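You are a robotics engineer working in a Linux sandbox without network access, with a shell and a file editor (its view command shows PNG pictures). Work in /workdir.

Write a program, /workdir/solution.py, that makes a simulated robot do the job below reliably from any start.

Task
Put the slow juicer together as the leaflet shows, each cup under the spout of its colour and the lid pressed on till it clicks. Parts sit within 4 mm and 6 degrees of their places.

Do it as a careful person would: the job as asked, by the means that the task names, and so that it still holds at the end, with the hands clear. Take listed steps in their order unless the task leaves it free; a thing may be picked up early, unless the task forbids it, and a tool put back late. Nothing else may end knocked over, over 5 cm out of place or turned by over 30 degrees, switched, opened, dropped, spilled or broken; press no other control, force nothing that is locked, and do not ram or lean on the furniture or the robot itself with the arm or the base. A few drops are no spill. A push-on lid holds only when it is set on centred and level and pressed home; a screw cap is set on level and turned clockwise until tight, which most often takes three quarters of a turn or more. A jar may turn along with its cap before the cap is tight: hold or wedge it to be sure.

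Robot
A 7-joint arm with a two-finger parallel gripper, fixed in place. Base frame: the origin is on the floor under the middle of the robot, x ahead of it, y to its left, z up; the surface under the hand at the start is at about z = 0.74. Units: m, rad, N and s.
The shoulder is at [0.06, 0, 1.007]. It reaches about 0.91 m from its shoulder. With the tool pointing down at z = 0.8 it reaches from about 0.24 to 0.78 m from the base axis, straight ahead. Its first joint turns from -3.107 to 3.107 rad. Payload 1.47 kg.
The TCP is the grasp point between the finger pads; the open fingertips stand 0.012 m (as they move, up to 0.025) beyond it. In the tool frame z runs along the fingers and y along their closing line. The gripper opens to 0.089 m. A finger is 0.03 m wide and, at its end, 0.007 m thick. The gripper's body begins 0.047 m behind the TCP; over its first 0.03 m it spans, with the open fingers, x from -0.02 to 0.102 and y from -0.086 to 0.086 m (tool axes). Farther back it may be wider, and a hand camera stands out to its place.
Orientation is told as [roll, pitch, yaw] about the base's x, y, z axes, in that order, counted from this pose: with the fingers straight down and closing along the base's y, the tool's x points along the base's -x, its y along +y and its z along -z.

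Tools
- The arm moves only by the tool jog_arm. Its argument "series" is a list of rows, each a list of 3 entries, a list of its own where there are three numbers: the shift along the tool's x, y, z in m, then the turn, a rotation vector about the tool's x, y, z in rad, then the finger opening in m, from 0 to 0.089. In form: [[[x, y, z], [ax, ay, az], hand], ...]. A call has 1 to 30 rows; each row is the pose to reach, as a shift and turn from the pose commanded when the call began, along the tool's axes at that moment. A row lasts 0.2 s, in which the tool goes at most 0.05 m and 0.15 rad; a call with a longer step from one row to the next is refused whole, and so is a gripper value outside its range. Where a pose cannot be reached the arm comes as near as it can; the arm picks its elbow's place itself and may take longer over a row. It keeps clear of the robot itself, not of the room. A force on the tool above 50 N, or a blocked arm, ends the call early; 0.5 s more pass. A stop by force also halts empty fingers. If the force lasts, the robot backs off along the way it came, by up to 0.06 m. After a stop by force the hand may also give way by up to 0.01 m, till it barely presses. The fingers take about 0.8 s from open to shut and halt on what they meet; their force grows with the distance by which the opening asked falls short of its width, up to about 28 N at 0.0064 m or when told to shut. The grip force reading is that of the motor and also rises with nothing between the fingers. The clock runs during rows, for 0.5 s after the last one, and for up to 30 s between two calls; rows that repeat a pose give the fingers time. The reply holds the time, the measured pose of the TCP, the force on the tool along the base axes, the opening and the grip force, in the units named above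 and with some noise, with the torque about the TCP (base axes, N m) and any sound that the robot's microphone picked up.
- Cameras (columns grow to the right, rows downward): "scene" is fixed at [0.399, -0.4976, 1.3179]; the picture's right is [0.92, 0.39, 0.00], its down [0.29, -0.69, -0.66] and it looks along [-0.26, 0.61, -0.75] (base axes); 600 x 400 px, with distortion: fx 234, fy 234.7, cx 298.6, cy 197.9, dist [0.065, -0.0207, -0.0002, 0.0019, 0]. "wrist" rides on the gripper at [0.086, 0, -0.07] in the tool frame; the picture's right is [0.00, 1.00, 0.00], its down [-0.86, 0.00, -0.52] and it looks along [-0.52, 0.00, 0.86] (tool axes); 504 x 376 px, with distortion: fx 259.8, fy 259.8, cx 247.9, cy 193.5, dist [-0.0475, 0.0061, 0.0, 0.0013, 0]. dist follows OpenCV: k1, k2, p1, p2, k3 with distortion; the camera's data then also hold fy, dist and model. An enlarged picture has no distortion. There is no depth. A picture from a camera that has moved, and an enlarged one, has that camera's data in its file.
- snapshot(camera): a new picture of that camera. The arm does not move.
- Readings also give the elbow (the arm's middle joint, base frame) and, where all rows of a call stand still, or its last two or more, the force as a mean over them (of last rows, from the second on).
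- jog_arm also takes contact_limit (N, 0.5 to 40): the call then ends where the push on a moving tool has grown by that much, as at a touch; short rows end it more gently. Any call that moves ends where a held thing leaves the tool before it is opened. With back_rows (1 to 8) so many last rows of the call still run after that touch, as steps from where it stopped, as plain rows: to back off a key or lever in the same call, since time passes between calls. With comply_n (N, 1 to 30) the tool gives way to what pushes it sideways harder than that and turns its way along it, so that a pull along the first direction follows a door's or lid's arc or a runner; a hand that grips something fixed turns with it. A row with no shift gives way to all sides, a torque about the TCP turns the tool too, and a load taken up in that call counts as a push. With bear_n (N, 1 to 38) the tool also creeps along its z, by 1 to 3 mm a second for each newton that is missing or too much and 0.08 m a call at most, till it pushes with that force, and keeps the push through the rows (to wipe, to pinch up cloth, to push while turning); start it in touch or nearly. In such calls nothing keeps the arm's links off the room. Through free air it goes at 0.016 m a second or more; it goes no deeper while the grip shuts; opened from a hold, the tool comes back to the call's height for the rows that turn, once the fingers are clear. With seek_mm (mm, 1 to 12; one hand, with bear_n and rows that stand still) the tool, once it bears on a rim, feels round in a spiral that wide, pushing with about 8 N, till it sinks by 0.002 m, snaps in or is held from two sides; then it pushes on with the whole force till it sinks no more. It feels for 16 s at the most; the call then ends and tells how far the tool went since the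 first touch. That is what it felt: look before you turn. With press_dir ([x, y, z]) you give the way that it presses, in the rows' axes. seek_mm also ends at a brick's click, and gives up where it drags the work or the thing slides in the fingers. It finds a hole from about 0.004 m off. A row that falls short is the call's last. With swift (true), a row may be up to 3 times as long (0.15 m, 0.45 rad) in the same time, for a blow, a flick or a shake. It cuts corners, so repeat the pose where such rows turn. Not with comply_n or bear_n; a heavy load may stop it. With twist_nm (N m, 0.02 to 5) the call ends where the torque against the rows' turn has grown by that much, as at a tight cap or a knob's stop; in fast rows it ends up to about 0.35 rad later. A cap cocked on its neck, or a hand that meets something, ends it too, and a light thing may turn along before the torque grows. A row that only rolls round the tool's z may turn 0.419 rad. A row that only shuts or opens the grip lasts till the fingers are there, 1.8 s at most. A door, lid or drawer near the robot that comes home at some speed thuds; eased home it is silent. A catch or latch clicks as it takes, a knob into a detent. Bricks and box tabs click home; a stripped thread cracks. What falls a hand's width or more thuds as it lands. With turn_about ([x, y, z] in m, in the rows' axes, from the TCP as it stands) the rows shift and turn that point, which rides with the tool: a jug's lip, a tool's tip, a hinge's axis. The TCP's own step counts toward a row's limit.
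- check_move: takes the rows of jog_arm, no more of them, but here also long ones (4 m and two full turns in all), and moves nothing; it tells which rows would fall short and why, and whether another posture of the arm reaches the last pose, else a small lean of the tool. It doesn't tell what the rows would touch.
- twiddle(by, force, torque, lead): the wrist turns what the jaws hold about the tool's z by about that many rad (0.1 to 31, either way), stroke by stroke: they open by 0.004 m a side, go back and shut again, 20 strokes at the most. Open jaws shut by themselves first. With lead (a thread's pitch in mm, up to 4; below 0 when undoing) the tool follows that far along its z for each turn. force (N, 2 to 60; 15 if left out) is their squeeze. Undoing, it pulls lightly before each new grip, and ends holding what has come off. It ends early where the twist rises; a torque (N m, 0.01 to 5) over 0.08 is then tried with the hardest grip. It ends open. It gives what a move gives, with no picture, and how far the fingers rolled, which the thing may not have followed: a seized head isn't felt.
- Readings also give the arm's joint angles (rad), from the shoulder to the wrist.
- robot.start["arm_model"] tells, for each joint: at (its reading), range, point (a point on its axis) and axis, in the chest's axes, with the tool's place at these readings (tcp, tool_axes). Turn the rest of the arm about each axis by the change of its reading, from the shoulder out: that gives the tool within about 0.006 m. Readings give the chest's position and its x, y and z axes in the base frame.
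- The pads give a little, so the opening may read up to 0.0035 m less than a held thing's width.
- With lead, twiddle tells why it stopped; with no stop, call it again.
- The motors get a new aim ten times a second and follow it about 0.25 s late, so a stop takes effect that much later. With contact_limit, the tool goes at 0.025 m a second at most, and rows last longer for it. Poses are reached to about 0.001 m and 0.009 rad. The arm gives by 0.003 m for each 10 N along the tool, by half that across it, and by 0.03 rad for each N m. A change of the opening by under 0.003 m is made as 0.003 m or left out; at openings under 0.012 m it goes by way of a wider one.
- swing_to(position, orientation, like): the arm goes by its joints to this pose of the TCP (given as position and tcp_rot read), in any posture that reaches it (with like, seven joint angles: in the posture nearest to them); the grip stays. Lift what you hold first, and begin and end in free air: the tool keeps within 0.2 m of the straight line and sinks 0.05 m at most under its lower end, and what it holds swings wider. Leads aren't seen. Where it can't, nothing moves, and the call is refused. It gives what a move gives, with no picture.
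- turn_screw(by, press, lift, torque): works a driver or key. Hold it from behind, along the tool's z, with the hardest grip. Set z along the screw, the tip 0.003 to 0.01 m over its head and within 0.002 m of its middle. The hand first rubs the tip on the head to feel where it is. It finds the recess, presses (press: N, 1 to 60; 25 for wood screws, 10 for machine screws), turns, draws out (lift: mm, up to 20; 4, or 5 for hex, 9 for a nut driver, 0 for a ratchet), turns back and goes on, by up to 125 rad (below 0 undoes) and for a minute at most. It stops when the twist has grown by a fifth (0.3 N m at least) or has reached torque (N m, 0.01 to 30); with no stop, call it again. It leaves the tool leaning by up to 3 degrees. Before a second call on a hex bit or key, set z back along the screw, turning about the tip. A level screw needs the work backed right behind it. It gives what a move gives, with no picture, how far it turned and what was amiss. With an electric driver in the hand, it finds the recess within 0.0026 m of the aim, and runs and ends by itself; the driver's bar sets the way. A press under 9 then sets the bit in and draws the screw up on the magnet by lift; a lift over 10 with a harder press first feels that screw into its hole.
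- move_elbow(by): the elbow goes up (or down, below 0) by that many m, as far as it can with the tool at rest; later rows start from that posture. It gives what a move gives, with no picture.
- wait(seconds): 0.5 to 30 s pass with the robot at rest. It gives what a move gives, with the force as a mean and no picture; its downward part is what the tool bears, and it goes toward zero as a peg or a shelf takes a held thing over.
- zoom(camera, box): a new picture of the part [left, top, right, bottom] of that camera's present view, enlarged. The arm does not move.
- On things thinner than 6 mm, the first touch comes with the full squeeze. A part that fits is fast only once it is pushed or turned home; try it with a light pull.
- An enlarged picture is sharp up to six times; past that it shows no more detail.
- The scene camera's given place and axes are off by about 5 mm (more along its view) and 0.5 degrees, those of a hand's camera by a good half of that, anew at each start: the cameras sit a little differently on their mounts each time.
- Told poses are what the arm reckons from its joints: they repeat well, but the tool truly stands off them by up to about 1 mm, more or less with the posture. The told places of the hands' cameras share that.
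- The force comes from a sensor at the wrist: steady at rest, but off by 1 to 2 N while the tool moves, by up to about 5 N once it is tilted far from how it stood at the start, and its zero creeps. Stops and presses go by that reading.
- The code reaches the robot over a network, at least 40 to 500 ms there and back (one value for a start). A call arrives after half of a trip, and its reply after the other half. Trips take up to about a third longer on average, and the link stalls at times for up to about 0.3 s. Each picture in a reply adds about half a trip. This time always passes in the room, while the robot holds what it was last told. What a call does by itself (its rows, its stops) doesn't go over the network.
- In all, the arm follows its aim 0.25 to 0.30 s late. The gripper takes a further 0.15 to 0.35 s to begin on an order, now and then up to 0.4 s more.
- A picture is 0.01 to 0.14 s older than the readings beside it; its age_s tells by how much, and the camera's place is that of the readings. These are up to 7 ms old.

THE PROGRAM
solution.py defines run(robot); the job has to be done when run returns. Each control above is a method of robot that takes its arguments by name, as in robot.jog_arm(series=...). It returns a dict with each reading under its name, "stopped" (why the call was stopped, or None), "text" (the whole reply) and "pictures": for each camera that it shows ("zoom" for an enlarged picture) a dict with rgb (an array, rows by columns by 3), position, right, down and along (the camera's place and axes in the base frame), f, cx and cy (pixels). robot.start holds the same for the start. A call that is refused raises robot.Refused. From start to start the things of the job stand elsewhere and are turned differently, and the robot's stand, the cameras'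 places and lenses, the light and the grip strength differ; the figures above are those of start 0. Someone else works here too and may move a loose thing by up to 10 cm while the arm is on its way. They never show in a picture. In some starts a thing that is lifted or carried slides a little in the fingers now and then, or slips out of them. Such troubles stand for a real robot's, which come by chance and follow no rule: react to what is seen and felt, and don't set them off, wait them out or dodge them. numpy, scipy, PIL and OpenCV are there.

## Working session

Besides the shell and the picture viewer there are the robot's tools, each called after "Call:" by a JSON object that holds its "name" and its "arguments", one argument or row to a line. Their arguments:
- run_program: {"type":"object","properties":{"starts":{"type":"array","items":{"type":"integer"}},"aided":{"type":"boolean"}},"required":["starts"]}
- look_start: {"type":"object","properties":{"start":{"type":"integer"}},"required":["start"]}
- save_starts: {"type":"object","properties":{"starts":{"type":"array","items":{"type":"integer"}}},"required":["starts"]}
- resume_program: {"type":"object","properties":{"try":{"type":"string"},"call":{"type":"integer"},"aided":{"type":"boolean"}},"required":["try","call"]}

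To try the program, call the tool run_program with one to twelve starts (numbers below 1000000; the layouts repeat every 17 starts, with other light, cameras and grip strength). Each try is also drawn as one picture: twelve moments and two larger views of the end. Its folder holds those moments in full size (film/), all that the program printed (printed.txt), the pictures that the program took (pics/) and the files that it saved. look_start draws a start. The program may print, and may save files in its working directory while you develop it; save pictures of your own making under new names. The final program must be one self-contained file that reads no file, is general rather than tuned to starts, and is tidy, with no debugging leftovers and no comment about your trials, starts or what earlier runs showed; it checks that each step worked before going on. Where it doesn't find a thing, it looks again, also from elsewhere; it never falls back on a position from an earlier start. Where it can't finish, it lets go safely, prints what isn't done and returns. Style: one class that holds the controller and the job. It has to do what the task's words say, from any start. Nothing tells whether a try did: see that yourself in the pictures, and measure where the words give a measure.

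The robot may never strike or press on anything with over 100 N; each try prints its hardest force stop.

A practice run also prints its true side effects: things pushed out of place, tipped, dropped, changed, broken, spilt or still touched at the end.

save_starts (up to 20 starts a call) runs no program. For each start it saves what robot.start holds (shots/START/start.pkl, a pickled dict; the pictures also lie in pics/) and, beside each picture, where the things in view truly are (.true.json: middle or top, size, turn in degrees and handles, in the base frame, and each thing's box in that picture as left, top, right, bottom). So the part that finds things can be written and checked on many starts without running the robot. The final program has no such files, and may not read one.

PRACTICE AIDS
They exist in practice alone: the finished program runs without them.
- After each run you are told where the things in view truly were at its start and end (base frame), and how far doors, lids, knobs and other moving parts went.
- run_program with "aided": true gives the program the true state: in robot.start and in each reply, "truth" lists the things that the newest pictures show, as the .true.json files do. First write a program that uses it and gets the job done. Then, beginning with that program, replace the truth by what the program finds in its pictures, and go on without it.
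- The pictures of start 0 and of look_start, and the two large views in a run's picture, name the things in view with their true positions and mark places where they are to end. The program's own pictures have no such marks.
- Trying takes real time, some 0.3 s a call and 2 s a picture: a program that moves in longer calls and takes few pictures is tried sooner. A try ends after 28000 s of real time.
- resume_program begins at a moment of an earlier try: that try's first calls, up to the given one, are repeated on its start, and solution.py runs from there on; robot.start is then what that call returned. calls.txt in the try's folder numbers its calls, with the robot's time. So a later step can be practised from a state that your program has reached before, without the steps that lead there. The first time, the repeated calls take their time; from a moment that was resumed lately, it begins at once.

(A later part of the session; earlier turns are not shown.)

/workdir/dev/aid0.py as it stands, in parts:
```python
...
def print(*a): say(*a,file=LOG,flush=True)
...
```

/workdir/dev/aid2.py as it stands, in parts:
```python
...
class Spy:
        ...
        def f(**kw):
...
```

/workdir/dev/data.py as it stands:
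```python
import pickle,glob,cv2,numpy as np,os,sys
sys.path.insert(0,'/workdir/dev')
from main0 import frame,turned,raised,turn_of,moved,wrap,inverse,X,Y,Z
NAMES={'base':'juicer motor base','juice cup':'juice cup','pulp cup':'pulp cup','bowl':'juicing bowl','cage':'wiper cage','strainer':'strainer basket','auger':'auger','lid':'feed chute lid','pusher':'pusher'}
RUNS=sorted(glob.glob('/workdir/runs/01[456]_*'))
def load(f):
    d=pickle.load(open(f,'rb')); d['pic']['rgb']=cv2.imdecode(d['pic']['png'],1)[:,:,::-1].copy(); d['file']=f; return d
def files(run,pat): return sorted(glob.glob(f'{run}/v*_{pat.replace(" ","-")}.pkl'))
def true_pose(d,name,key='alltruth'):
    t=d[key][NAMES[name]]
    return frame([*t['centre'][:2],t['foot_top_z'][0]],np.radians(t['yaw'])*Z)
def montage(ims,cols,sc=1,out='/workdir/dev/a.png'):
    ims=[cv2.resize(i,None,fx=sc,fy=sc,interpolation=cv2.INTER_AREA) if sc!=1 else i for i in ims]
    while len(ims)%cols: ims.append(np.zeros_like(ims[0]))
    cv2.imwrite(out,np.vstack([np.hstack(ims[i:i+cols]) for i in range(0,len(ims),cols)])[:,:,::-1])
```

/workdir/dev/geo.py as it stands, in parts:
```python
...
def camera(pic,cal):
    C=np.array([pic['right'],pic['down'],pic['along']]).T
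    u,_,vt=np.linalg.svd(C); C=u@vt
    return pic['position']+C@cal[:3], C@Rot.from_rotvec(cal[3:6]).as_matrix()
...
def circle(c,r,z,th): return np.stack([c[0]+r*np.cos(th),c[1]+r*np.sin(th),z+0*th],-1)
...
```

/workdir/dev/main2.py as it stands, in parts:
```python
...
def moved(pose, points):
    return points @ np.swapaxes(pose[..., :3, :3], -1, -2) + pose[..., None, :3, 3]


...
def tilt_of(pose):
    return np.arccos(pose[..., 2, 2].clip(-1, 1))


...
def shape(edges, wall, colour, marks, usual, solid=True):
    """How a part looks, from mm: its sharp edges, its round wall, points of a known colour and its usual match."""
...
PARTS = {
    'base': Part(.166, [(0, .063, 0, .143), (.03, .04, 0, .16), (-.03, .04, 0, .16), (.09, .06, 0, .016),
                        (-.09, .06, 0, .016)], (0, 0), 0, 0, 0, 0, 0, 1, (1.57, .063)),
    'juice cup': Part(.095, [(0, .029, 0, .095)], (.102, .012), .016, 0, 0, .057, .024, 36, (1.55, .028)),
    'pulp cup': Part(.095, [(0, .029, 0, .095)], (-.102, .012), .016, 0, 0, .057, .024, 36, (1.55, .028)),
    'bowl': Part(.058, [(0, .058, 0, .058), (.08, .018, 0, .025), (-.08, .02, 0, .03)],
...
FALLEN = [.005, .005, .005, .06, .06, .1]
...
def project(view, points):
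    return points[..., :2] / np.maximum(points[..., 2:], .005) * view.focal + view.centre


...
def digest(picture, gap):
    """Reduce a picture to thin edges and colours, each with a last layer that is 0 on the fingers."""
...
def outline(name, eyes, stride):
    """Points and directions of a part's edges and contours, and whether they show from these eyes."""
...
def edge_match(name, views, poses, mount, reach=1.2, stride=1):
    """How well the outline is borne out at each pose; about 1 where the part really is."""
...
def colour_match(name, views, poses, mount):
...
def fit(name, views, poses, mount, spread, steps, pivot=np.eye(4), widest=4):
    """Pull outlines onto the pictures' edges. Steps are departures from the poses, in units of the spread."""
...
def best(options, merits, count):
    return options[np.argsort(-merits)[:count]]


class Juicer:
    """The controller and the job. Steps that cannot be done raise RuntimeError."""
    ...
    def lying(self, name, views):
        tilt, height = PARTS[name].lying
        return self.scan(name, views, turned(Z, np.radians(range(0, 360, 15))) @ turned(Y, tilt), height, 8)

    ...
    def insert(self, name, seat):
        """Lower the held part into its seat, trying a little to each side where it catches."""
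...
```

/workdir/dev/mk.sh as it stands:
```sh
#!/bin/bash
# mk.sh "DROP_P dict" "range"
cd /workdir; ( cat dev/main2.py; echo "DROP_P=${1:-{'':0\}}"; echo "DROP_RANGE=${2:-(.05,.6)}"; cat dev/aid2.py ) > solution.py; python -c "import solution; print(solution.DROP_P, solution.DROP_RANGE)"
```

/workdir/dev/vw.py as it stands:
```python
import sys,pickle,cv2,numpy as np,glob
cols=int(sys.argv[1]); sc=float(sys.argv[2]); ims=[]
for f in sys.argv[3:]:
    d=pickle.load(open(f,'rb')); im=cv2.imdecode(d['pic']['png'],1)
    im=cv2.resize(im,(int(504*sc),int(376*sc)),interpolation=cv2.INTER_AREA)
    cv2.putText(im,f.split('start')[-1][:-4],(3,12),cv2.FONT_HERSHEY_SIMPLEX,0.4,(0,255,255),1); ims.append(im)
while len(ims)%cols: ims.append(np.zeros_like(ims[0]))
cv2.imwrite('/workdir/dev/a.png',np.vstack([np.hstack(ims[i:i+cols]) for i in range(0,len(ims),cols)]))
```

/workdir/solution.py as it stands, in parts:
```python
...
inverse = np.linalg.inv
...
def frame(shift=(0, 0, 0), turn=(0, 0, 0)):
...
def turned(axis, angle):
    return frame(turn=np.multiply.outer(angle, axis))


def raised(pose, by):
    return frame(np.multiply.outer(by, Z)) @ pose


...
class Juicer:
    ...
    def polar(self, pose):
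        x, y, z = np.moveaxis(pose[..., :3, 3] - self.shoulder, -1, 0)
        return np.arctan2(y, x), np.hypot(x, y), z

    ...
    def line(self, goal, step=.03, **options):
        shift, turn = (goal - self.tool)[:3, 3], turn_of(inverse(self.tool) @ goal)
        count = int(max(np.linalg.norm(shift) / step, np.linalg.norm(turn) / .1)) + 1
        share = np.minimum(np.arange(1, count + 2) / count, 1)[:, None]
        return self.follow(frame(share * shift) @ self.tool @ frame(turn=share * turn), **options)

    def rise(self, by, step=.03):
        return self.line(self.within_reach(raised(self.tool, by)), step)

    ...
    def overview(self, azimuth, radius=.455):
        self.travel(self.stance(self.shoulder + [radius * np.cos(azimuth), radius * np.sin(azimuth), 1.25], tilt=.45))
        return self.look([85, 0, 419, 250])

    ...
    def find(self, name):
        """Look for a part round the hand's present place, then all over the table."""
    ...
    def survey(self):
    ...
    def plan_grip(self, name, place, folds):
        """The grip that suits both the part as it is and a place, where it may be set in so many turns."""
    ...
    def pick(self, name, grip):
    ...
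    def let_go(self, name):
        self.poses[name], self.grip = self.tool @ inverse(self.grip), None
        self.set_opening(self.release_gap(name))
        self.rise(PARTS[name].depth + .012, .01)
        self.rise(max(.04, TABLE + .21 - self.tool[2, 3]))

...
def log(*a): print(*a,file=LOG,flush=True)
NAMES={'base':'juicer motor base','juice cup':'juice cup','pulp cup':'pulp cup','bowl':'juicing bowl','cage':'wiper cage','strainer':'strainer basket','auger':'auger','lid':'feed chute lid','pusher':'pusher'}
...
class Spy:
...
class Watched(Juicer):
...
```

```bash
cd /workdir && python dev/sm.py 021; sed -n '/^plan auger/,$p' runs/021_start103/log.txt | grep -v "^END" | cut -c1-230 | head -70
```

```text
== 021_start103 calls 329 retries {'auger': 12} Stopped: the auger would not go into its place. Not done: auger, lid, pusher
    #92 check_grip bowl q0.76 d[1.5, 0.3, -5.4] r[1.1, 0.3, 1.6] e[1.6, 0.8, 0.7]
    #157  ['heard: thud', 'stopped in row 12: the held thing left the tool; the commanded pose is now the measured one']
    #169 search auger q0.37 d[0.0, 0.0, 0.0] r[-0.0, -0.0, 0.0] e[-118.0, -147.8, -9.5]
    #178 search auger q0.72 d[0.0, 0.0, 0.0] r[0.0, -0.0, 0.0] e[-221.3, -142.7, -0.6]
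    #181 still_there auger q0.18 d[-4.9, 1.9, -4.0] r[-3.0, -2.9, 0.0] e[-228.1, -139.3, -2.3]
    #191 search auger q0.62 d[0.0, 0.0, 0.0] r[0.0, -0.0, 0.0] e[-257.2, -297.3, -1.2]
    #194 still_there auger q0.16 d[0.8, 2.8, -2.4] r[-0.5, 1.2, 0.0] e[-256.7, -294.8, -4.6]
    #204 search auger q0.65 d[0.0, 0.0, 0.0] r[0.0, 0.0, -0.0] e[-333.3, 160.1, 1.2]
    #207 still_there auger q0.53 d[3.7, 1.0, 7.2] r[-1.2, 8.2, -0.0] e[-329.9, 162.1, 1.8]
    #209 still_there auger q0.56 d[1.1, -0.8, 1.3] r[-0.1, 0.2, -0.0] e[-328.8, 161.4, 2.9]
    #214 still_there auger q0.19 d[-3.1, -3.0, 5.6] r[2.5, -1.7, 0.0] e[-330.6, 157.0, 9.8]
    #224 search auger q0.51 d[0.0, 0.0, 0.0] r[-0.0, 0.0, -0.0] e[12.6, -34.9, -0.0]
    #233 search auger q0.72 d[0.0, 0.0, 0.0] r[-0.0, -0.0, 0.0] e[-212.8, -150.1, -1.3]
    #236 still_there auger q0.2 d[-5.5, 3.1, -2.9] r[-2.2, -3.1, 0.0] e[-219.9, -146.0, -1.8]
    ... 28
== 021_start109 calls 245 retries {} 
    #88 check_grip bowl q1.22 d[-0.1, -0.4, -5.4] r[-0.0, 0.4, -0.2] e[0.2, -1.1, 1.1]
    #93 check_grip bowl q0.96 d[-0.3, -0.2, 2.4] r[-0.1, -0.8, 0.0] e[-0.3, -0.9, 3.6]
    #134 check_grip strainer q1.0 d[-0.0, -0.1, -2.8] r[-0.2, -0.1, 0.1] e[-0.6, 0.5, 0.6]
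plan auger 0 0.0 0.0 0.0
  #146 jog 2  t 302.0 [0.3797, 0.4047, 1.0717] [0.0, 0.002, -2.173] F [-0.2, -0.4, 0.2] T [0.06, -0.03, -0.01] g 0.0445 0.1 q [0.27, 1.59, -0.04] 
  #147 swi 0  t 303.8 [0.5012, 0.124, 1.0715] [-0.002, 0.0, -2.8] F [-0.5, 0.2, 0.3] T [-0.01, -0.08, -0.01] g 0.0445 0.1 q [-0.03, 1.82, -0.07] 
  #148 jog 7  t 306.1 [0.5016, 0.1256, 0.9188] [0.0, -0.003, -2.787] F [-0.2, -0.1, 0.5] T [0.01, -0.04, -0.01] g 0.0445 0.1 q [-0.02, 2.16, -0.08] 
still_there auger #149 q 1.39 d [-0.2 -0.3  1.7] [ 0.2  0.3 -0. ] at [0.5016 0.1247 0.7913] err [ 0.6 -0.3  1.3] ttilt 0 tyaw -39.0 yaw -0.0 tilt 0.3
  #150 jog 6 {'contact_limit': 8} t 309.4 [0.5026, 0.1246, 0.8768] [0.0, -0.003, -2.787] F [-0.3, -0.3, 0.5] T [0.05, -0.04, 0.0] g 0.0445 0.1 q [-0.02, 2.21, -0.08] 
  #151 jog 13 {'contact_limit': 5} t 312.9 [0.5018, 0.1245, 0.8431] [-0.012, 0.0, -2.796] F [-0.1, -0.4, 0.6] T [0.05, -0.02, 0.0] g 0.0445 0.0 q [-0.02, 2.25, -0.09] 
still_there auger #152 q 1.38 d [ 0.2  0.1 -0.3] [ 0.2 -0.   0. ] at [0.5015 0.1247 0.7909] err [ 0.5 -0.3  0.9] ttilt 0 tyaw -39.0 yaw -0.0 tilt 0.2
  #153 jog 2  t 316.0 [0.5019, 0.1245, 0.8432] [-0.012, 0.0, -2.796] F [0.1, -0.3, 0.6] T [0.06, -0.03, -0.01] g 0.0221 19.8 q [-0.02, 2.25, -0.09] 
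  #154 jog 4  t 317.7 [0.5019, 0.1253, 0.8829] [-0.007, -0.003, -2.796] F [-0.2, -0.3, -1.3] T [0.05, -0.03, -0.01] g 0.0221 19.7 q [-0.01, 2.21, -0.08] 
  #155 jog 12  t 321.1 [0.462, 0.2695, 0.8833] [-0.011, 0.005, -2.527] F [0.1, -0.4, -1.0] T [0.06, 0.0, 0.0] g 0.0221 20.2 q [0.14, 2.12, -0.02] 
check_grip auger #156 q 1.26 d [0.4 0.2 0.4] [ 0.2 -0.1  0. ] at [0.4622 0.2697 0.8314] err [0.2 0.7 0.4] ttilt 0 tyaw -24.0 yaw 15.4 tilt 0.6
  #157 jog 15  t 324.8 [0.4624, 0.2696, 1.0571] [-0.007, 0.003, -2.529] F [-0.3, 0.1, 0.4] T [-0.02, -0.04, -0.01] g 0.0176 0.1 q [0.15, 1.77, -0.03] ['heard: thud', 'stopped in row 12: the held thing left the tool; the commanded 
  #158 jog 2  t 326.7 [0.4625, 0.2696, 1.0572] [-0.007, 0.002, -2.529] F [0.1, -0.1, 0.6] T [0.02, 0.02, 0.0] g 0.0435 0.1 q [0.15, 1.76, -0.03] 
  #159 jog 5  t 328.6 [0.4624, 0.2695, 1.0882] [-0.007, 0.002, -2.529] F [-0.4, -0.1, 0.3] T [0.01, -0.06, -0.01] g 0.0435 0.1 q [0.15, 1.67, -0.02] 
  #160 jog 3  t 330.0 [0.4622, 0.2692, 1.1281] [-0.007, 0.003, -2.529] F [0.1, 0.2, 0.2] T [-0.03, 0.01, 0.0] g 0.0435 0.1 q [0.16, 1.53, -0.02] 
  #161 swi 0  t 332.6 [0.4477, 0.1163, 1.2502] [0.003, 0.45, -2.846] F [-0.3, 0.7, -0.3] T [-0.07, -0.06, -0.05] g 0.0435 0.1 q [0.0, 1.84, -0.0] 
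  #162 jog 2  t 334.7 [0.4464, 0.1146, 1.2497] [0.004, 0.448, -2.855] F [0.0, 0.5, 0.1] T [-0.07, 0.0, -0.04] g 0.0435 0.1 q [0.0, 1.84, 0.0] 
  #164 swi 0  t 337.4 [0.3962, 0.2248, 1.2497] [0.005, 0.449, -2.553] F [0.3, 0.0, 0.1] T [0.01, 0.03, 0.01] g 0.0435 0.0 q [0.01, 1.84, 0.0] 
  #165 jog 2  t 339.6 [0.3947, 0.2245, 1.2507] [-0.007, 0.454, -2.55] F [0.4, 0.2, 0.1] T [-0.02, 0.05, 0.0] g 0.0435 0.0 q [0.0, 1.84, -0.01] 
  #167 swi 0  t 342.3 [0.3151, 0.3127, 1.2504] [-0.003, 0.447, -2.25] F [0.7, -0.6, 0.0] T [0.09, 0.08, 0.06] g 0.0435 0.1 q [0.0, 1.84, -0.01] 
  #168 jog 2  t 344.4 [0.3131, 0.315, 1.2498] [0.005, 0.456, -2.255] F [0.7, -0.2, 0.3] T [0.02, 0.1, 0.04] g 0.0435 0.0 q [0.02, 1.85, 0.0] 
search auger #169 q 0.37 d [0. 0. 0.] [-0. -0.  0.] at [0.459  0.1072 0.7645] err [-118.  -147.8   -9.5] ttilt 84 tyaw -112.0 yaw -134.3 tilt 80.5 [0.27 0.37 0.21]
  #170 swi 0  t 364.6 [0.3558, -0.2689, 1.25] [0.0, 0.447, 2.407] F [-1.0, 0.6, 0.1] T [-0.08, -0.14, 0.0] g 0.0435 0.0 q [-0.02, 1.85, 0.01] 
  #171 jog 2  t 365.9 [0.357, -0.269, 1.2498] [0.0, 0.455, 2.4] F [-0.9, 0.6, 0.0] T [-0.08, -0.13, 0.01] g 0.0435 0.0 q [-0.02, 1.86, 0.02] 
  #173 swi 0  t 368.7 [0.4223, -0.17, 1.25] [0.004, 0.448, 2.709] F [-0.6, 0.7, 0.1] T [-0.08, -0.08, -0.03] g 0.0435 0.0 q [-0.01, 1.85, 0.0] 
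  #174 jog 2  t 370.8 [0.4235, -0.1679, 1.2498] [-0.007, 0.449, 2.705] F [-0.8, 0.8, 0.3] T [-0.1, -0.1, -0.03] g 0.0435 0.0 q [-0.01, 1.85, 0.0] 
  #176 swi 0  t 373.6 [0.456, -0.0549, 1.2499] [0.002, 0.447, 3.004] F [-0.7, 0.6, 0.0] T [-0.07, -0.1, -0.03] g 0.0435 0.1 q [-0.0, 1.85, 0.0] 
  #177 jog 2  t 375.7 [0.4566, -0.0542, 1.2499] [-0.007, 0.45, 3.009] F [-0.4, 0.8, -0.1] T [-0.11, -0.07, -0.05] g 0.0435 0.1 q [-0.01, 1.85, -0.0] 
search auger #178 q 0.72 d [0. 0. 0.] [ 0. -0.  0.] at [0.3557 0.1123 0.7734] err [-221.3 -142.7   -0.6] ttilt 84 tyaw -112.0 yaw 45.0 tilt 84.5 [0.26 0.72 0.  ]
plan auger 0 40.0 6.2 0.0
  #179 swi 0  t 395.9 [0.4116, 0.1698, 1.0715] [0.0, -0.773, -2.344] F [-1.1, 0.1, 0.9] T [0.05, -0.19, 0.08] g 0.0435 0.1 q [0.02, 1.34, -0.27] 
  #180 jog 6  t 398.0 [0.4123, 0.1692, 0.9442] [0.0, -0.778, -2.349] F [-1.2, 0.1, 1.0] T [0.07, -0.22, 0.09] g 0.0435 0.0 q [0.03, 1.64, -0.21] 
still_there auger #181 q 0.18 d [-4.9  1.9 -4. ] [-3.  -2.9  0. ] at [0.3489 0.1157 0.7717] err [-228.1 -139.3   -2.3] ttilt 84 tyaw -112.0 yaw 45.8 tilt 81.5
  #182 jog 6  t 400.7 [0.4122, 0.1693, 1.0718] [0.0, -0.777, -2.349] F [-1.1, -0.1, 0.8] T [0.07, -0.19, 0.07] g 0.0435 0.1 q [0.04, 1.33, -0.27] 
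  #183 swi 0  t 403.1 [0.3764, 0.0465, 1.2502] [0.0, 0.454, -2.993] F [-0.1, 0.4, 0.0] T [-0.05, -0.03, -0.03] g 0.0435 0.1 q [0.0, 1.99, -0.0] 
  #184 jog 2  t 404.4 [0.3764, 0.0484, 1.2493] [0.0, 0.452, -2.992] F [-0.3, 0.6, -0.2] T [-0.07, -0.05, -0.04] g 0.0435 0.0 q [0.0, 2.0, -0.0] 
  #186 swi 0  t 406.3 [0.3488, 0.1389, 1.2501] [0.001, 0.451, -2.698] F [0.1, -0.1, 0.0] T [0.02, 0.01, 0.01] g 0.0435 0.1 q [0.01, 1.99, -0.0] 
  #187 jog 2  t 407.6 [0.3482, 0.1375, 1.2502] [0.0, 0.451, -2.69] F [0.0, 0.1, -0.1] T [-0.01, -0.01, 0.0] g 0.0435 0.0 q [0.0, 1.99, -0.01] 
  #189 swi 0  t 409.6 [0.2939, 0.2177, 1.2503] [0.005, 0.45, -2.39] F [0.6, -0.4, -0.2] T [0.06, 0.08, 0.05] g 0.0435 0.0 q [0.0, 1.99, -0.0] 
  #190 jog 2  t 411.0 [0.2957, 0.2176, 1.25] [-0.007, 0.447, -2.395] F [0.1, -0.3, 0.0] T [0.04, 0.01, 0.02] g 0.0435 0.0 q [-0.0, 1.99, -0.01] 
search auger #191 q 0.62 d [0. 0. 0.] [ 0. -0.  0.] at [ 0.3198 -0.0423  0.7728] err [-257.2 -297.3   -1.2] ttilt 84 tyaw -112.0 yaw 134.2 tilt 86.9 [0.29 0.62 0.2 ]
plan auger 0 50.0 6.8 0.0
  #192 swi 0  t 430.4 [0.2625, 0.0127, 1.0715] [0.004, -0.648, -0.759] F [-1.5, 1.4, 0.3] T [-0.14, -0.17, -0.01] g 0.0435 0.1 q [0.01, 2.69, -1.55] 
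  #193 jog 6  t 432.5 [0.2619, 0.0119, 0.9449] [0.0, -0.639, -0.761] F [-1.2, 1.3, -0.1] T [-0.16, -0.17, -0.01] g 0.0435 0.0 q [-0.05, 3.07, -1.42] 
still_there auger #194 q 0.16 d [ 0.8  2.8 -2.4] [-0.5  1.2  0. ] at [ 0.3203 -0.0398  0.7694] err [-256.7 -294.8   -4.6] ttilt 84 tyaw -112.0 yaw 132.7 tilt 88.1
  #195 jog 6  t 435.2 [0.2617, 0.0121, 1.0722] [0.0, -0.639, -0.761] F [-1.5, 1.4, -0.1] T [-0.18, -0.2, -0.01] g 0.0435 0.1 q [0.01, 2.69, -1.56] 
  #196 swi 0  t 438.1 [0.371, -0.077, 1.2504] [0.0, 0.45, 2.901] F [-0.7, 0.9, -0.1] T [-0.12, -0.1, -0.06] g 0.0435 0.1 q [-0.01, 1.99, 0.0] 
  #197 jog 2  t 439.4 [0.3705, -0.0754, 1.2494] [0.0, 0.45, 2.901] F [-0.7, 0.7, -0.1] T [-0.09, -0.11, -0.04] g 0.0435 0.0 q [-0.0, 2.0, 0.01] 
  #199 swi 0  t 441.3 [0.3793, 0.0196, 1.2496] [0.004, 0.449, -3.084] F [-0.5, 0.4, -0.1] T [-0.05, -0.08, -0.03] g 0.0435 0.1 q [0.0, 1.99, 0.0] 
  #200 jog 2  t 442.6 [0.3802, 0.0183, 1.2507] [0.0, 0.448, -3.077] F [-0.2, 0.4, -0.2] T [-0.05, -0.04, -0.03] g 0.0435 0.1 q [-0.0, 1.99, -0.0] 
  #202 swi 0  t 444.8 [0.3592, 0.1132, 1.2502] [0.002, 0.45, -2.787] F [0.2, 0.1, -0.2] T [0.0, 0.0, -0.01] g 0.0435 0.1 q [0.01, 1.99, 0.0] 
  #203 jog 2  t 446.1 [0.3597, 0.1115, 1.2504] [0.002, 0.451, -2.778] F [-0.1, 0.1, 0.1] T [-0.02, -0.01, -0.02] g 0.0435 0.1 q [0.0, 1.99, -0.01] 
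search auger #204 q 0.65 d [0. 0. 0.] [ 0.  0. -0.] at [0.2437 0.4151 0.7752] err [-333.3  160.1    1.2] ttilt 84 tyaw -112.0 yaw 44.9 tilt 81.2 [0.23 0.65 0.4 ]
plan auger 0 -70.0 97.4 0.0
  #205 swi 0  t 467.0 [0.2878, 0.475, 1.0715] [-0.909, -0.116, 0.457] F [-2.1, 1.9, 0.2] T [-0.16, -0.19, 0.08] g 0.0435 0.0 q [0.02, 0.65, -2.4] 
  #206 jog 6  t 469.8 [0.287, 0.4745, 0.9507] [-1.044, 0.012, 0.461] F [-5.9, 3.1, 17.4] T [-0.59, -0.48, 0.01] g 0.0477 8.3 q [0.06, 0.78, -2.33] 
still_there auger #207 q 0.53 d [3.7 1.  7.2] [-1.2  8.2 -0. ] at [0.2471 0.4171 0.7758] err [-329.9  162.1    1.8] ttilt 84 tyaw -112.0 yaw 51.8 tilt 89.4
  #208 jog 18 {'contact_limit': 8} t 471.9 [0.2873, 0.4744, 0.9523] [-1.044, 0.023, 0.463] F [-3.8, 2.4, 7.4] T [-0.27, -0.29, 0.11] g 0.0451 3.5 q [0.06, 0.76, -2.35] ['stopped in row 2: the force on the tool changed by as much a
still_there auger #209 q 0.56 d [ 1.1 -0.8  1.3] [-0.1  0.2 -0. ] at [0.2482 0.4164 0.7769] err [-328.8  161.4    2.9] ttilt 84 tyaw -112.0 yaw 56.8 tilt 89.7
  #210 jog 3  t 474.7 [0.2917, 0.4755, 0.9514] [-1.061, 0.169, 0.482] F [-3.3, 4.2, 7.0] T [-0.32, -0.27, 0.17] g 0.0451 3.3 q [-0.57, 0.36, -2.75] 
plan auger 0 70.0 114.1 0.0
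  #211 jog 6  t 477.9 [0.2936, 0.4779, 1.0701] [-0.893, -0.049, 0.494] F [-2.0, 2.0, -0.1] T [-0.19, -0.2, 0.07] g 0.0442 0.1 q [-0.73, 0.62, -2.68] 
  #212 swi 0  t 482.8 [0.2925, 0.4787, 1.0717] [0.885, 0.093, -2.654] F [-2.0, 2.1, 0.3] T [-0.16, -0.18, 0.05] g 0.0442 0.0 q [-0.1, 0.67, 0.67] 
  #213 jog 6  t 484.9 [0.292, 0.4782, 0.9534] [1.024, -0.099, -2.658] F [-3.3, 2.0, 5.0] T [-0.24, -0.25, 0.09] g 0.0448 1.9 q [-0.01, 0.65, 0.66] 
still_there auger #214 q 0.19 d [-3.1 -3.   5.6] [ 2.5 -1.7  0. ] at [0.2464 0.412  0.7838] err [-330.6  157.     9.8] ttilt 84 tyaw -112.0 yaw 46.0 tilt 88.0
  #215 jog 5  t 487.5 [0.2927, 0.4782, 1.0706] [0.878, 0.091, -2.651] F [-2.0, 1.9, -0.1] T [-0.19, -0.21, 0.06] g 0.0442 0.1 q [-0.02, 0.7, 0.7] 
  #216 swi 0  t 489.9 [0.3678, 0.3297, 1.2499] [-0.002, 0.45, -2.326] F [0.4, 0.1, -0.3] T [0.0, 0.05, 0.01] g 0.0442 0.1 q [0.02, 1.73, -0.0] 
  #217 jog 2  t 491.2 [0.3689, 0.3296, 1.2497] [-0.002, 0.45, -2.326] F [0.3, -0.1, -0.4] T [0.03, 0.02, 0.01] g 0.0442 0.2 q [0.01, 1.72, -0.0] 
  #219 swi 0  t 494.0 [0.2576, 0.4056, 1.2498] [0.0, 0.449, -2.024] F [0.9, -0.5, -0.2] T [0.08, 0.12, 0.07] g 0.0442 0.0 q [0.03, 1.73, -0.01] 
```

```bash
cd /workdir && python dev/vw.py 3 1 runs/021_start103/v16[369]_* runs/021_start103/v17[258]_*
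```

```text
(no output)
```

View /workdir/dev/a.png

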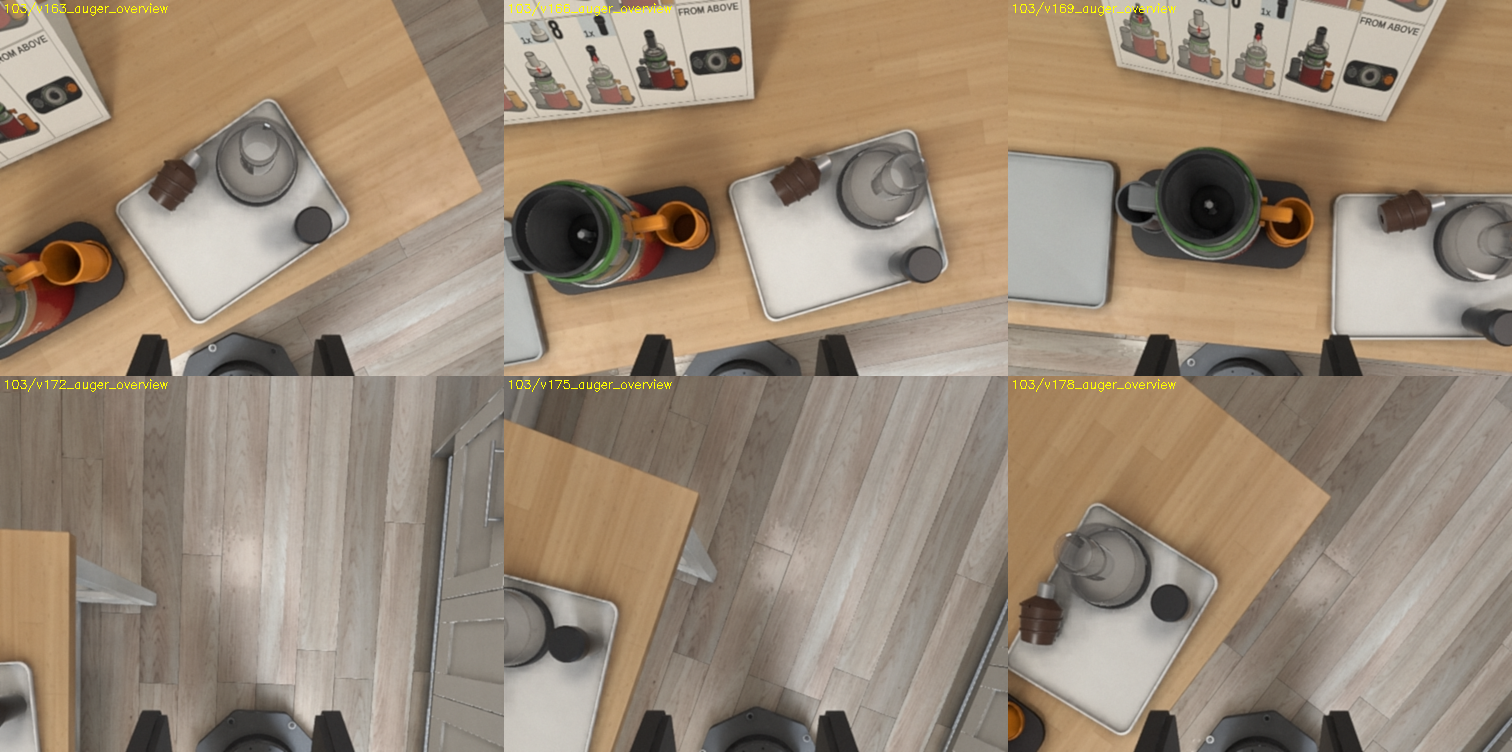

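```bash
cd /workdir && dev/mk.sh && cat >> solution.py <<'EOF'

def run(robot):
    spy=Spy(robot); j=spy.job=Watched(spy); g=np.random.default_rng(int(robot.start['pictures']['wrist']['rgb'].sum()))
    j.survey()
    for name in ['juice cup','pulp cup','pusher','auger','cage','strainer','lid','bowl']:
        try:
            for _ in range(2):
                if name not in j.poses: j.find(name)
                ok=j.pick(name,j.plan_grip(name,j.poses[name],36))
                if ok: break
            if not ok: continue
            j.rise(.15,.015)
            az,r,z=j.polar(j.tool)
            out=turned(Z,az)[:3,0]
            goal=frame(out*(.1 if r<.55 else 0))@j.tool
            place=frame(goal[:3,3]); axis=turned(Z,az+g.uniform(-1.5,1.5)-np.pi/2)[:3,0]
            goal=place@turned(axis,1.25)@inverse(place)@goal
            j.line(goal,.02); j.line(raised(j.tool,-.07),.004,contact_limit=3)
            j.let_go(name); del j.poses[name]
            az,r,z=j.polar(j.tool)
            for side in (-.3,0,.3): j.overview(az+side,np.clip(r-.08,.32,.55))
            log('LAID',name,spy.truth[NAMES[name]]['centre'],spy.truth[NAMES[name]]['tilt'])
        except (RuntimeError,robot.Refused) as e: log('ERR',name,e)
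EOF
```

```text
{'': 0} (0.05, 0.6)
```

Call:
{"name": "run_program", "arguments": {
  "starts": [111,112,113,114],
  "aided": true
}}

```text
start 111: the program ran to its end; ended at 387 s after 207 calls; force stops 0; side effects: sj pusher was dropped, not set down; sj pulp was dropped, not set down; sj bowl was dropped, not set down; sj auger was dropped, not set down; picture: runs/022_start111/film.png
truly, at the start (base frame, m): juicer motor base middle [0.421, 0.453, 0.823], turned 41.0 degrees; juice cup middle [0.435, 0.26, 0.787], turned -91.0 degrees; pulp cup middle [0.211, 0.537, 0.792], turned -45.0 degrees; juicing bowl middle [0.252, 0.662, 0.774], turned -45.0 degrees; wiper cage middle [0.098, 0.686, 0.779], turned -45.0 degrees; strainer basket middle [0.631, 0.294, 0.786], turned -45.0 degrees; auger middle [0.603, 0.161, 0.79], turned -45.0 degrees; pusher middle [0.663, 0.078, 0.789], turned -45.0 degrees; feed chute lid middle [0.735, 0.172, 0.807], turned -45.0 degrees; grey drying tray middle [0.193, 0.66, 0.746], turned -45.0 degrees
truly, at the end (base frame, m): juicer motor base middle [0.421, 0.453, 0.823], turned 41.0 degrees; juice cup middle [0.605, 0.422, 0.768], turned -54.0 degrees; pulp cup middle [0.197, 0.512, 0.779], turned -28.0 degrees; juicing bowl middle [0.57, 0.555, 0.779], turned -57.0 degrees; wiper cage middle [0.101, 0.652, 0.797], turned -109.0 degrees; strainer basket middle [0.618, 0.304, 0.785], turned -2.0 degrees; auger middle [0.599, 0.135, 0.775], turned 5.0 degrees; pusher middle [0.681, 0.174, 0.768], turned 37.0 degrees; feed chute lid middle [0.744, 0.228, 0.813], turned -39.0 degrees

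start 112: the program ran to its end; ended at 458 s after 219 calls; force stops 0; side effects: none; picture: runs/022_start112/film.png
truly, at the start (base frame, m): juicer motor base middle [0.32, 0.54, 0.823], turned 48.0 degrees; juice cup middle [0.339, 0.329, 0.787], turned -157.0 degrees; pulp cup middle [0.086, 0.594, 0.792], turned -115.0 degrees; juicing bowl middle [0.157, 0.703, 0.774], turned -49.0 degrees; wiper cage middle [0.005, 0.738, 0.779], turned -49.0 degrees; strainer basket middle [0.514, 0.342, 0.786], turned -45.0 degrees; auger middle [0.478, 0.24, 0.79], turned 35.0 degrees; pusher middle [0.547, 0.125, 0.789], turned -45.0 degrees; feed chute lid middle [0.619, 0.22, 0.807], turned -45.0 degrees; white drying tray middle [0.54, 0.243, 0.746], turned -45.0 degrees
truly, at the end (base frame, m): juicer motor base middle [0.32, 0.54, 0.823], turned 48.0 degrees; juice cup middle [0.382, 0.369, 0.768], turned 132.0 degrees; pulp cup middle [0.135, 0.61, 0.792], turned -139.0 degrees; juicing bowl middle [0.459, 0.639, 0.803], turned -36.0 degrees; wiper cage middle [0.062, 0.704, 0.798], turned -87.0 degrees; strainer basket middle [0.488, 0.327, 0.785], turned -28.0 degrees; auger middle [0.586, 0.315, 0.775], turned 68.0 degrees; pusher middle [0.763, 0.167, 0.764], turned 41.0 degrees; feed chute lid middle [0.629, 0.165, 0.813], turned -80.0 degrees

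start 113: the program ran to its end; ended at 386 s after 201 calls; force stops 0; side effects: none; picture: runs/022_start113/film.png
truly, at the start (base frame, m): juicer motor base middle [0.336, 0.436, 0.823], turned -47.0 degrees; juice cup middle [0.431, 0.223, 0.792], turned 161.0 degrees; pulp cup middle [0.148, 0.399, 0.787], turned 76.0 degrees; juicing bowl middle [0.146, 0.626, 0.774], turned -45.0 degrees; wiper cage middle [-0.008, 0.651, 0.779], turned -45.0 degrees; strainer basket middle [0.511, 0.286, 0.786], turned -47.0 degrees; auger middle [0.478, 0.153, 0.79], turned -47.0 degrees; pusher middle [0.534, 0.068, 0.789], turned -47.0 degrees; feed chute lid middle [0.61, 0.16, 0.807], turned -47.0 degrees
truly, at the end (base frame, m):

start 114: the program ran to its end; ended at 501 s after 225 calls; force stops 0; side effects: sj pulp on the floor; sj pulp was dropped, not set down; sj pusher was dropped, not set down; sj bowl was dropped, not set down; picture: runs/022_start114/film.png
truly, at the start (base frame, m): juicer motor base middle [0.327, 0.42, 0.823], turned -128.0 degrees; juice cup middle [0.46, 0.223, 0.792], turned -58.0 degrees; pulp cup middle [0.086, 0.55, 0.792], turned -68.0 degrees; juicing bowl middle [0.162, 0.651, 0.774], turned -41.0 degrees; wiper cage middle [0.007, 0.665, 0.779], turned -41.0 degrees; strainer basket middle [0.548, 0.285, 0.786], turned 31.0 degrees; auger middle [0.517, 0.147, 0.79], turned -58.0 degrees; pusher middle [0.558, 0.053, 0.789], turned -58.0 degrees; feed chute lid middle [0.649, 0.129, 0.807], turned -58.0 degrees
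truly, at the end (base frame, m): juicer motor base middle [0.327, 0.42, 0.823], turned -128.0 degrees; juice cup middle [0.477, 0.308, 0.768], turned -58.0 degrees; juicing bowl middle [0.543, 0.421, 0.769], turned -90.0 degrees; wiper cage middle [0.117, 0.475, 0.783], turned -136.0 degrees; strainer basket middle [0.762, 0.159, 0.779], turned 60.0 degrees; auger middle [0.623, 0.231, 0.79], turned -97.0 degrees; pusher middle [1.003, 0.158, 0.764], turned -123.0 degrees; feed chute lid middle [0.585, 0.073, 0.794], turned -86.0 degrees
```

```bash
cd /workdir && grep -H "^LAID\|^ERR" runs/022*/log.txt | sed 's/runs.022_start//; s/.log.txt:LAID//' | tr '\n' ';' ; cat > dev/ly.py <<'EOF'
import sys,glob,pickle,cv2,numpy as np,time,re
sys.path.insert(0,'/workdir/dev')
import main2 as M
from main2 import *
from data import load,NAMES,montage
def sets(pats):
    out=[]
    for d in sorted(sum([glob.glob('/workdir/runs/'+p+'*') for p in pats],[])):
        fs=sorted(glob.glob(d+'/v*_overview.pkl'))[4:]
        i=0
        while i+2<len(fs):
            n=[int(f.split('/')[-1][1:4]) for f in fs[i:i+3]]
            if n[2]-n[0]<=8: out.append(fs[i:i+3]); i+=3
            else: i+=1
    return out
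def job(ds,name):
    j=Juicer.__new__(Juicer); j.mount=ds[0]['mount']; j.poses={k:v for k,v in ds[-1]['poses'].items() if k!=name}; j.random=np.random.default_rng(0); j.notes=[]
    j.note=lambda *a:j.notes.append(a); return j
def overlay(d,name,pose,mount,col=(0,255,255),im=None):
    v=digest(d['pic'],d['gap']); im=d['pic']['rgb'].copy() if im is None else im
    pl=(inverse(v.camera@mount)@pose)[None]; pts,_,seen=outline(name,inverse(pl)[:,:3,3],1); px=project(v,moved(pl,pts))[0]
    return im,px[seen[0]]
def crop(d,name,pose,mount,centre,half=45,sc=3):
    im,px=overlay(d,name,pose,mount); v=digest(d['pic'],d['gap'])
    c=project(v,moved(inverse(v.camera@mount),np.array([centre])))[0].astype(int)
    im=cv2.copyMakeBorder(im,600,600,600,600,0); c=c.clip(-500,1000)
    o=cv2.resize(im[c[1]-half+600:c[1]+half+600,c[0]-half+600:c[0]+half+600],None,fx=sc,fy=sc,interpolation=cv2.INTER_CUBIC)
    if o.shape[:2]!=(2*half*sc,2*half*sc): return np.zeros((2*half*sc,2*half*sc,3),np.uint8)
    for p in (px-c+half+.5)*sc: cv2.circle(o,p.astype(int).tolist(),1,(0,255,255),-1)
    return o
def nameof(f): return f.split('/')[-1].split('_')[1].replace('-',' ')
EOF
cat > dev/t14.py <<'EOF'
from ly import *
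# fit at true centre over headings
ims=[];res={}
for fs in sets(['022','021_start103'])[:40]:
    ds=[load(f) for f in fs]; name=nameof(fs[0]); t=ds[-1]['alltruth'][NAMES[name]]
    if not name or t['centre'][2]<.7 or (('021' in fs[0]) and 'v163' not in fs[0]): continue
    views=[digest(d['pic'],d['gap']) for d in ds]; m=ds[0]['mount']; mid=frame(PARTS[name].height/2*Z)
    P=frame(t['centre'])@turned(Z,np.radians(range(0,360,15)))@turned(Y,np.radians(t['tilt']))@inverse(mid)
    P=(P[:,None]@turned(Z,np.radians(range(0,360//PARTS[name].folds,10)))).reshape(-1,4,4)
    P=best(P,edge_match(name,views,P,m,3),12)
    P=fit(name,views,P,m,FALLEN,np.zeros((12,6)),mid)[0]; e=edge_match(name,views,P,m); c=colour_match(name,views,P,m); k=(e*c).argmax()
    res[fs[0]]=P[k]
    print(fs[0][22:36],name,t['tilt'],np.degrees(tilt_of(P[k])).round(),'e %.2f c %.2f'%(e[k],c[k]),(((P[k]@mid)[:3,3]-t['centre'])*1e3).round(),t['centre'][2])
    ims.append((name,crop(ds[1],name,P[k],m,t['centre'],55,2)))
pickle.dump(res,open('/workdir/dev/lying.pkl','wb'))
montage([i for n,i in sorted(ims,key=lambda x:x[0])],8)
EOF
cd dev && python t14.py
```

```text
111 juice cup [0.605, 0.422, 0.768] 89;111 pulp cup [0.197, 0.512, 0.779] 80;111 pusher [0.657, 0.121, 0.768] 85;111 auger [0.585, 0.138, 0.775] 84;111 cage [0.101, 0.652, 0.797] 90;111 strainer [0.618, 0.304, 0.785] 75;111 lid [0.744, 0.228, 0.813] 6;111 bowl [0.57, 0.555, 0.779] 10;112 juice cup [0.382, 0.369, 0.768] 89;112 pulp cup [0.135, 0.61, 0.792] 0;112 pusher [0.758, 0.182, 0.764] 85;112 auger [0.583, 0.315, 0.774] 84;112 cage [0.062, 0.704, 0.798] 90;112 strainer [0.488, 0.327, 0.785] 75;112 lid [0.629, 0.165, 0.813] 5;112 bowl [0.459, 0.639, 0.803] 128;113 juice cup [0.596, 0.314, 0.777] 101;113 pulp cup [0.185, 0.441, 0.768] 89;113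 pusher [0.605, 0.035, 0.771] 75;113 auger [0.608, 0.16, 0.894] 92;113 cage [0.103, 0.502, 0.798] 90;113 strainer [0.775, 0.294, 0.78] 75;113 bowl [0.146, 0.627, 0.774] 0;114 juice cup [0.442, 0.426, 0.776] 78;114 pulp cup [0.09, 0.573, 0.028] 89;114 pusher [1.003, 0.158, 0.764] 85;114 auger [0.622, 0.233, 0.79] 0;114 cage [0.117, 0.475, 0.783] 10;114 strainer [0.571, 0.363, 0.788] 93;114 lid [0.584, 0.074, 0.794] 114;114 bowl [0.543, 0.421, 0.769] 0;t103/v163_auge auger 84 84.0 e 0.44 c 0.98 [ 0.  2. -2.] 0.774
t111/v041_juic juice cup 89 88.0 e 0.95 c 0.99 [-0. -1. -1.] 0.768
t111/v064_pulp pulp cup 80 80.0 e 0.68 c 0.97 [-0.  0. -1.] 0.779
t111/v087_push pusher 85 86.0 e 0.41 c 0.99 [ 2. -0. -2.] 0.768
t111/v110_auge auger 84 85.0 e 0.42 c 0.89 [-1.  3.  3.] 0.775
t111/v133_cage cage 90 90.0 e 0.83 c 0.99 [-0. -0. -3.] 0.797
t111/v156_stra strainer 75 76.0 e 0.89 c 0.92 [ 0. -1. -3.] 0.785
t111/v178_lid_ lid 6 6.0 e 0.80 c 0.80 [ 1.  0. -4.] 0.813
t111/v201_bowl bowl 10 9.0 e 0.64 c 0.99 [-0.  0. -2.] 0.779
t112/v041_juic juice cup 89 92.0 e 0.84 c 0.99 [3. 1. 0.] 0.768
t112/v064_pulp pulp cup 0 1.0 e 0.67 c 0.98 [ 2. -0.  1.] 0.792
t112/v087_push pusher 85 88.0 e 0.59 c 0.99 [-0. -0. -1.] 0.764
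t112/v110_auge auger 84 83.0 e 0.37 c 0.97 [0. 2. 1.] 0.774
t112/v133_cage cage 90 90.0 e 0.85 c 0.94 [ 1.  1. -1.] 0.798
t112/v164_stra strainer 75 75.0 e 0.91 c 0.91 [ 1. -1. -5.] 0.785
t112/v190_lid_ lid 5 6.0 e 1.15 c 0.97 [ 0. -1.  1.] 0.813
t112/v213_bowl bowl 128 129.0 e 0.64 c 0.99 [-1.  1.  2.] 0.803
t113/v041_juic juice cup 101 99.0 e 0.94 c 0.99 [ 0. -1.  0.] 0.777
t113/v064_pulp pulp cup 89 90.0 e 0.73 c 0.87 [-0.  2.  1.] 0.768
t113/v087_push pusher 75 75.0 e 0.73 c 0.97 [ 1.  0. -0.] 0.771
t113/v110_auge auger 92 86.0 e 0.44 c 0.88 [3. 2. 2.] 0.894
t113/v133_cage cage 90 90.0 e 0.90 c 0.92 [ 1.  0. -2.] 0.798
t113/v156_stra strainer 75 75.0 e 0.91 c 0.86 [ 1. -1. -1.] 0.78
t113/v195_bowl bowl 0 0.0 e 0.08 c 0.41 [5. 1. 1.] 0.774
t114/v041_juic juice cup 78 77.0 e 0.89 c 0.99 [1. 2. 1.] 0.776
t114/v087_push pusher 85 88.0 e 0.70 c 0.97 [-0. -1.  1.] 0.764
t114/v104_auge auger 0 1.0 e 1.24 c 0.91 [-0.  2. -1.] 0.79
```

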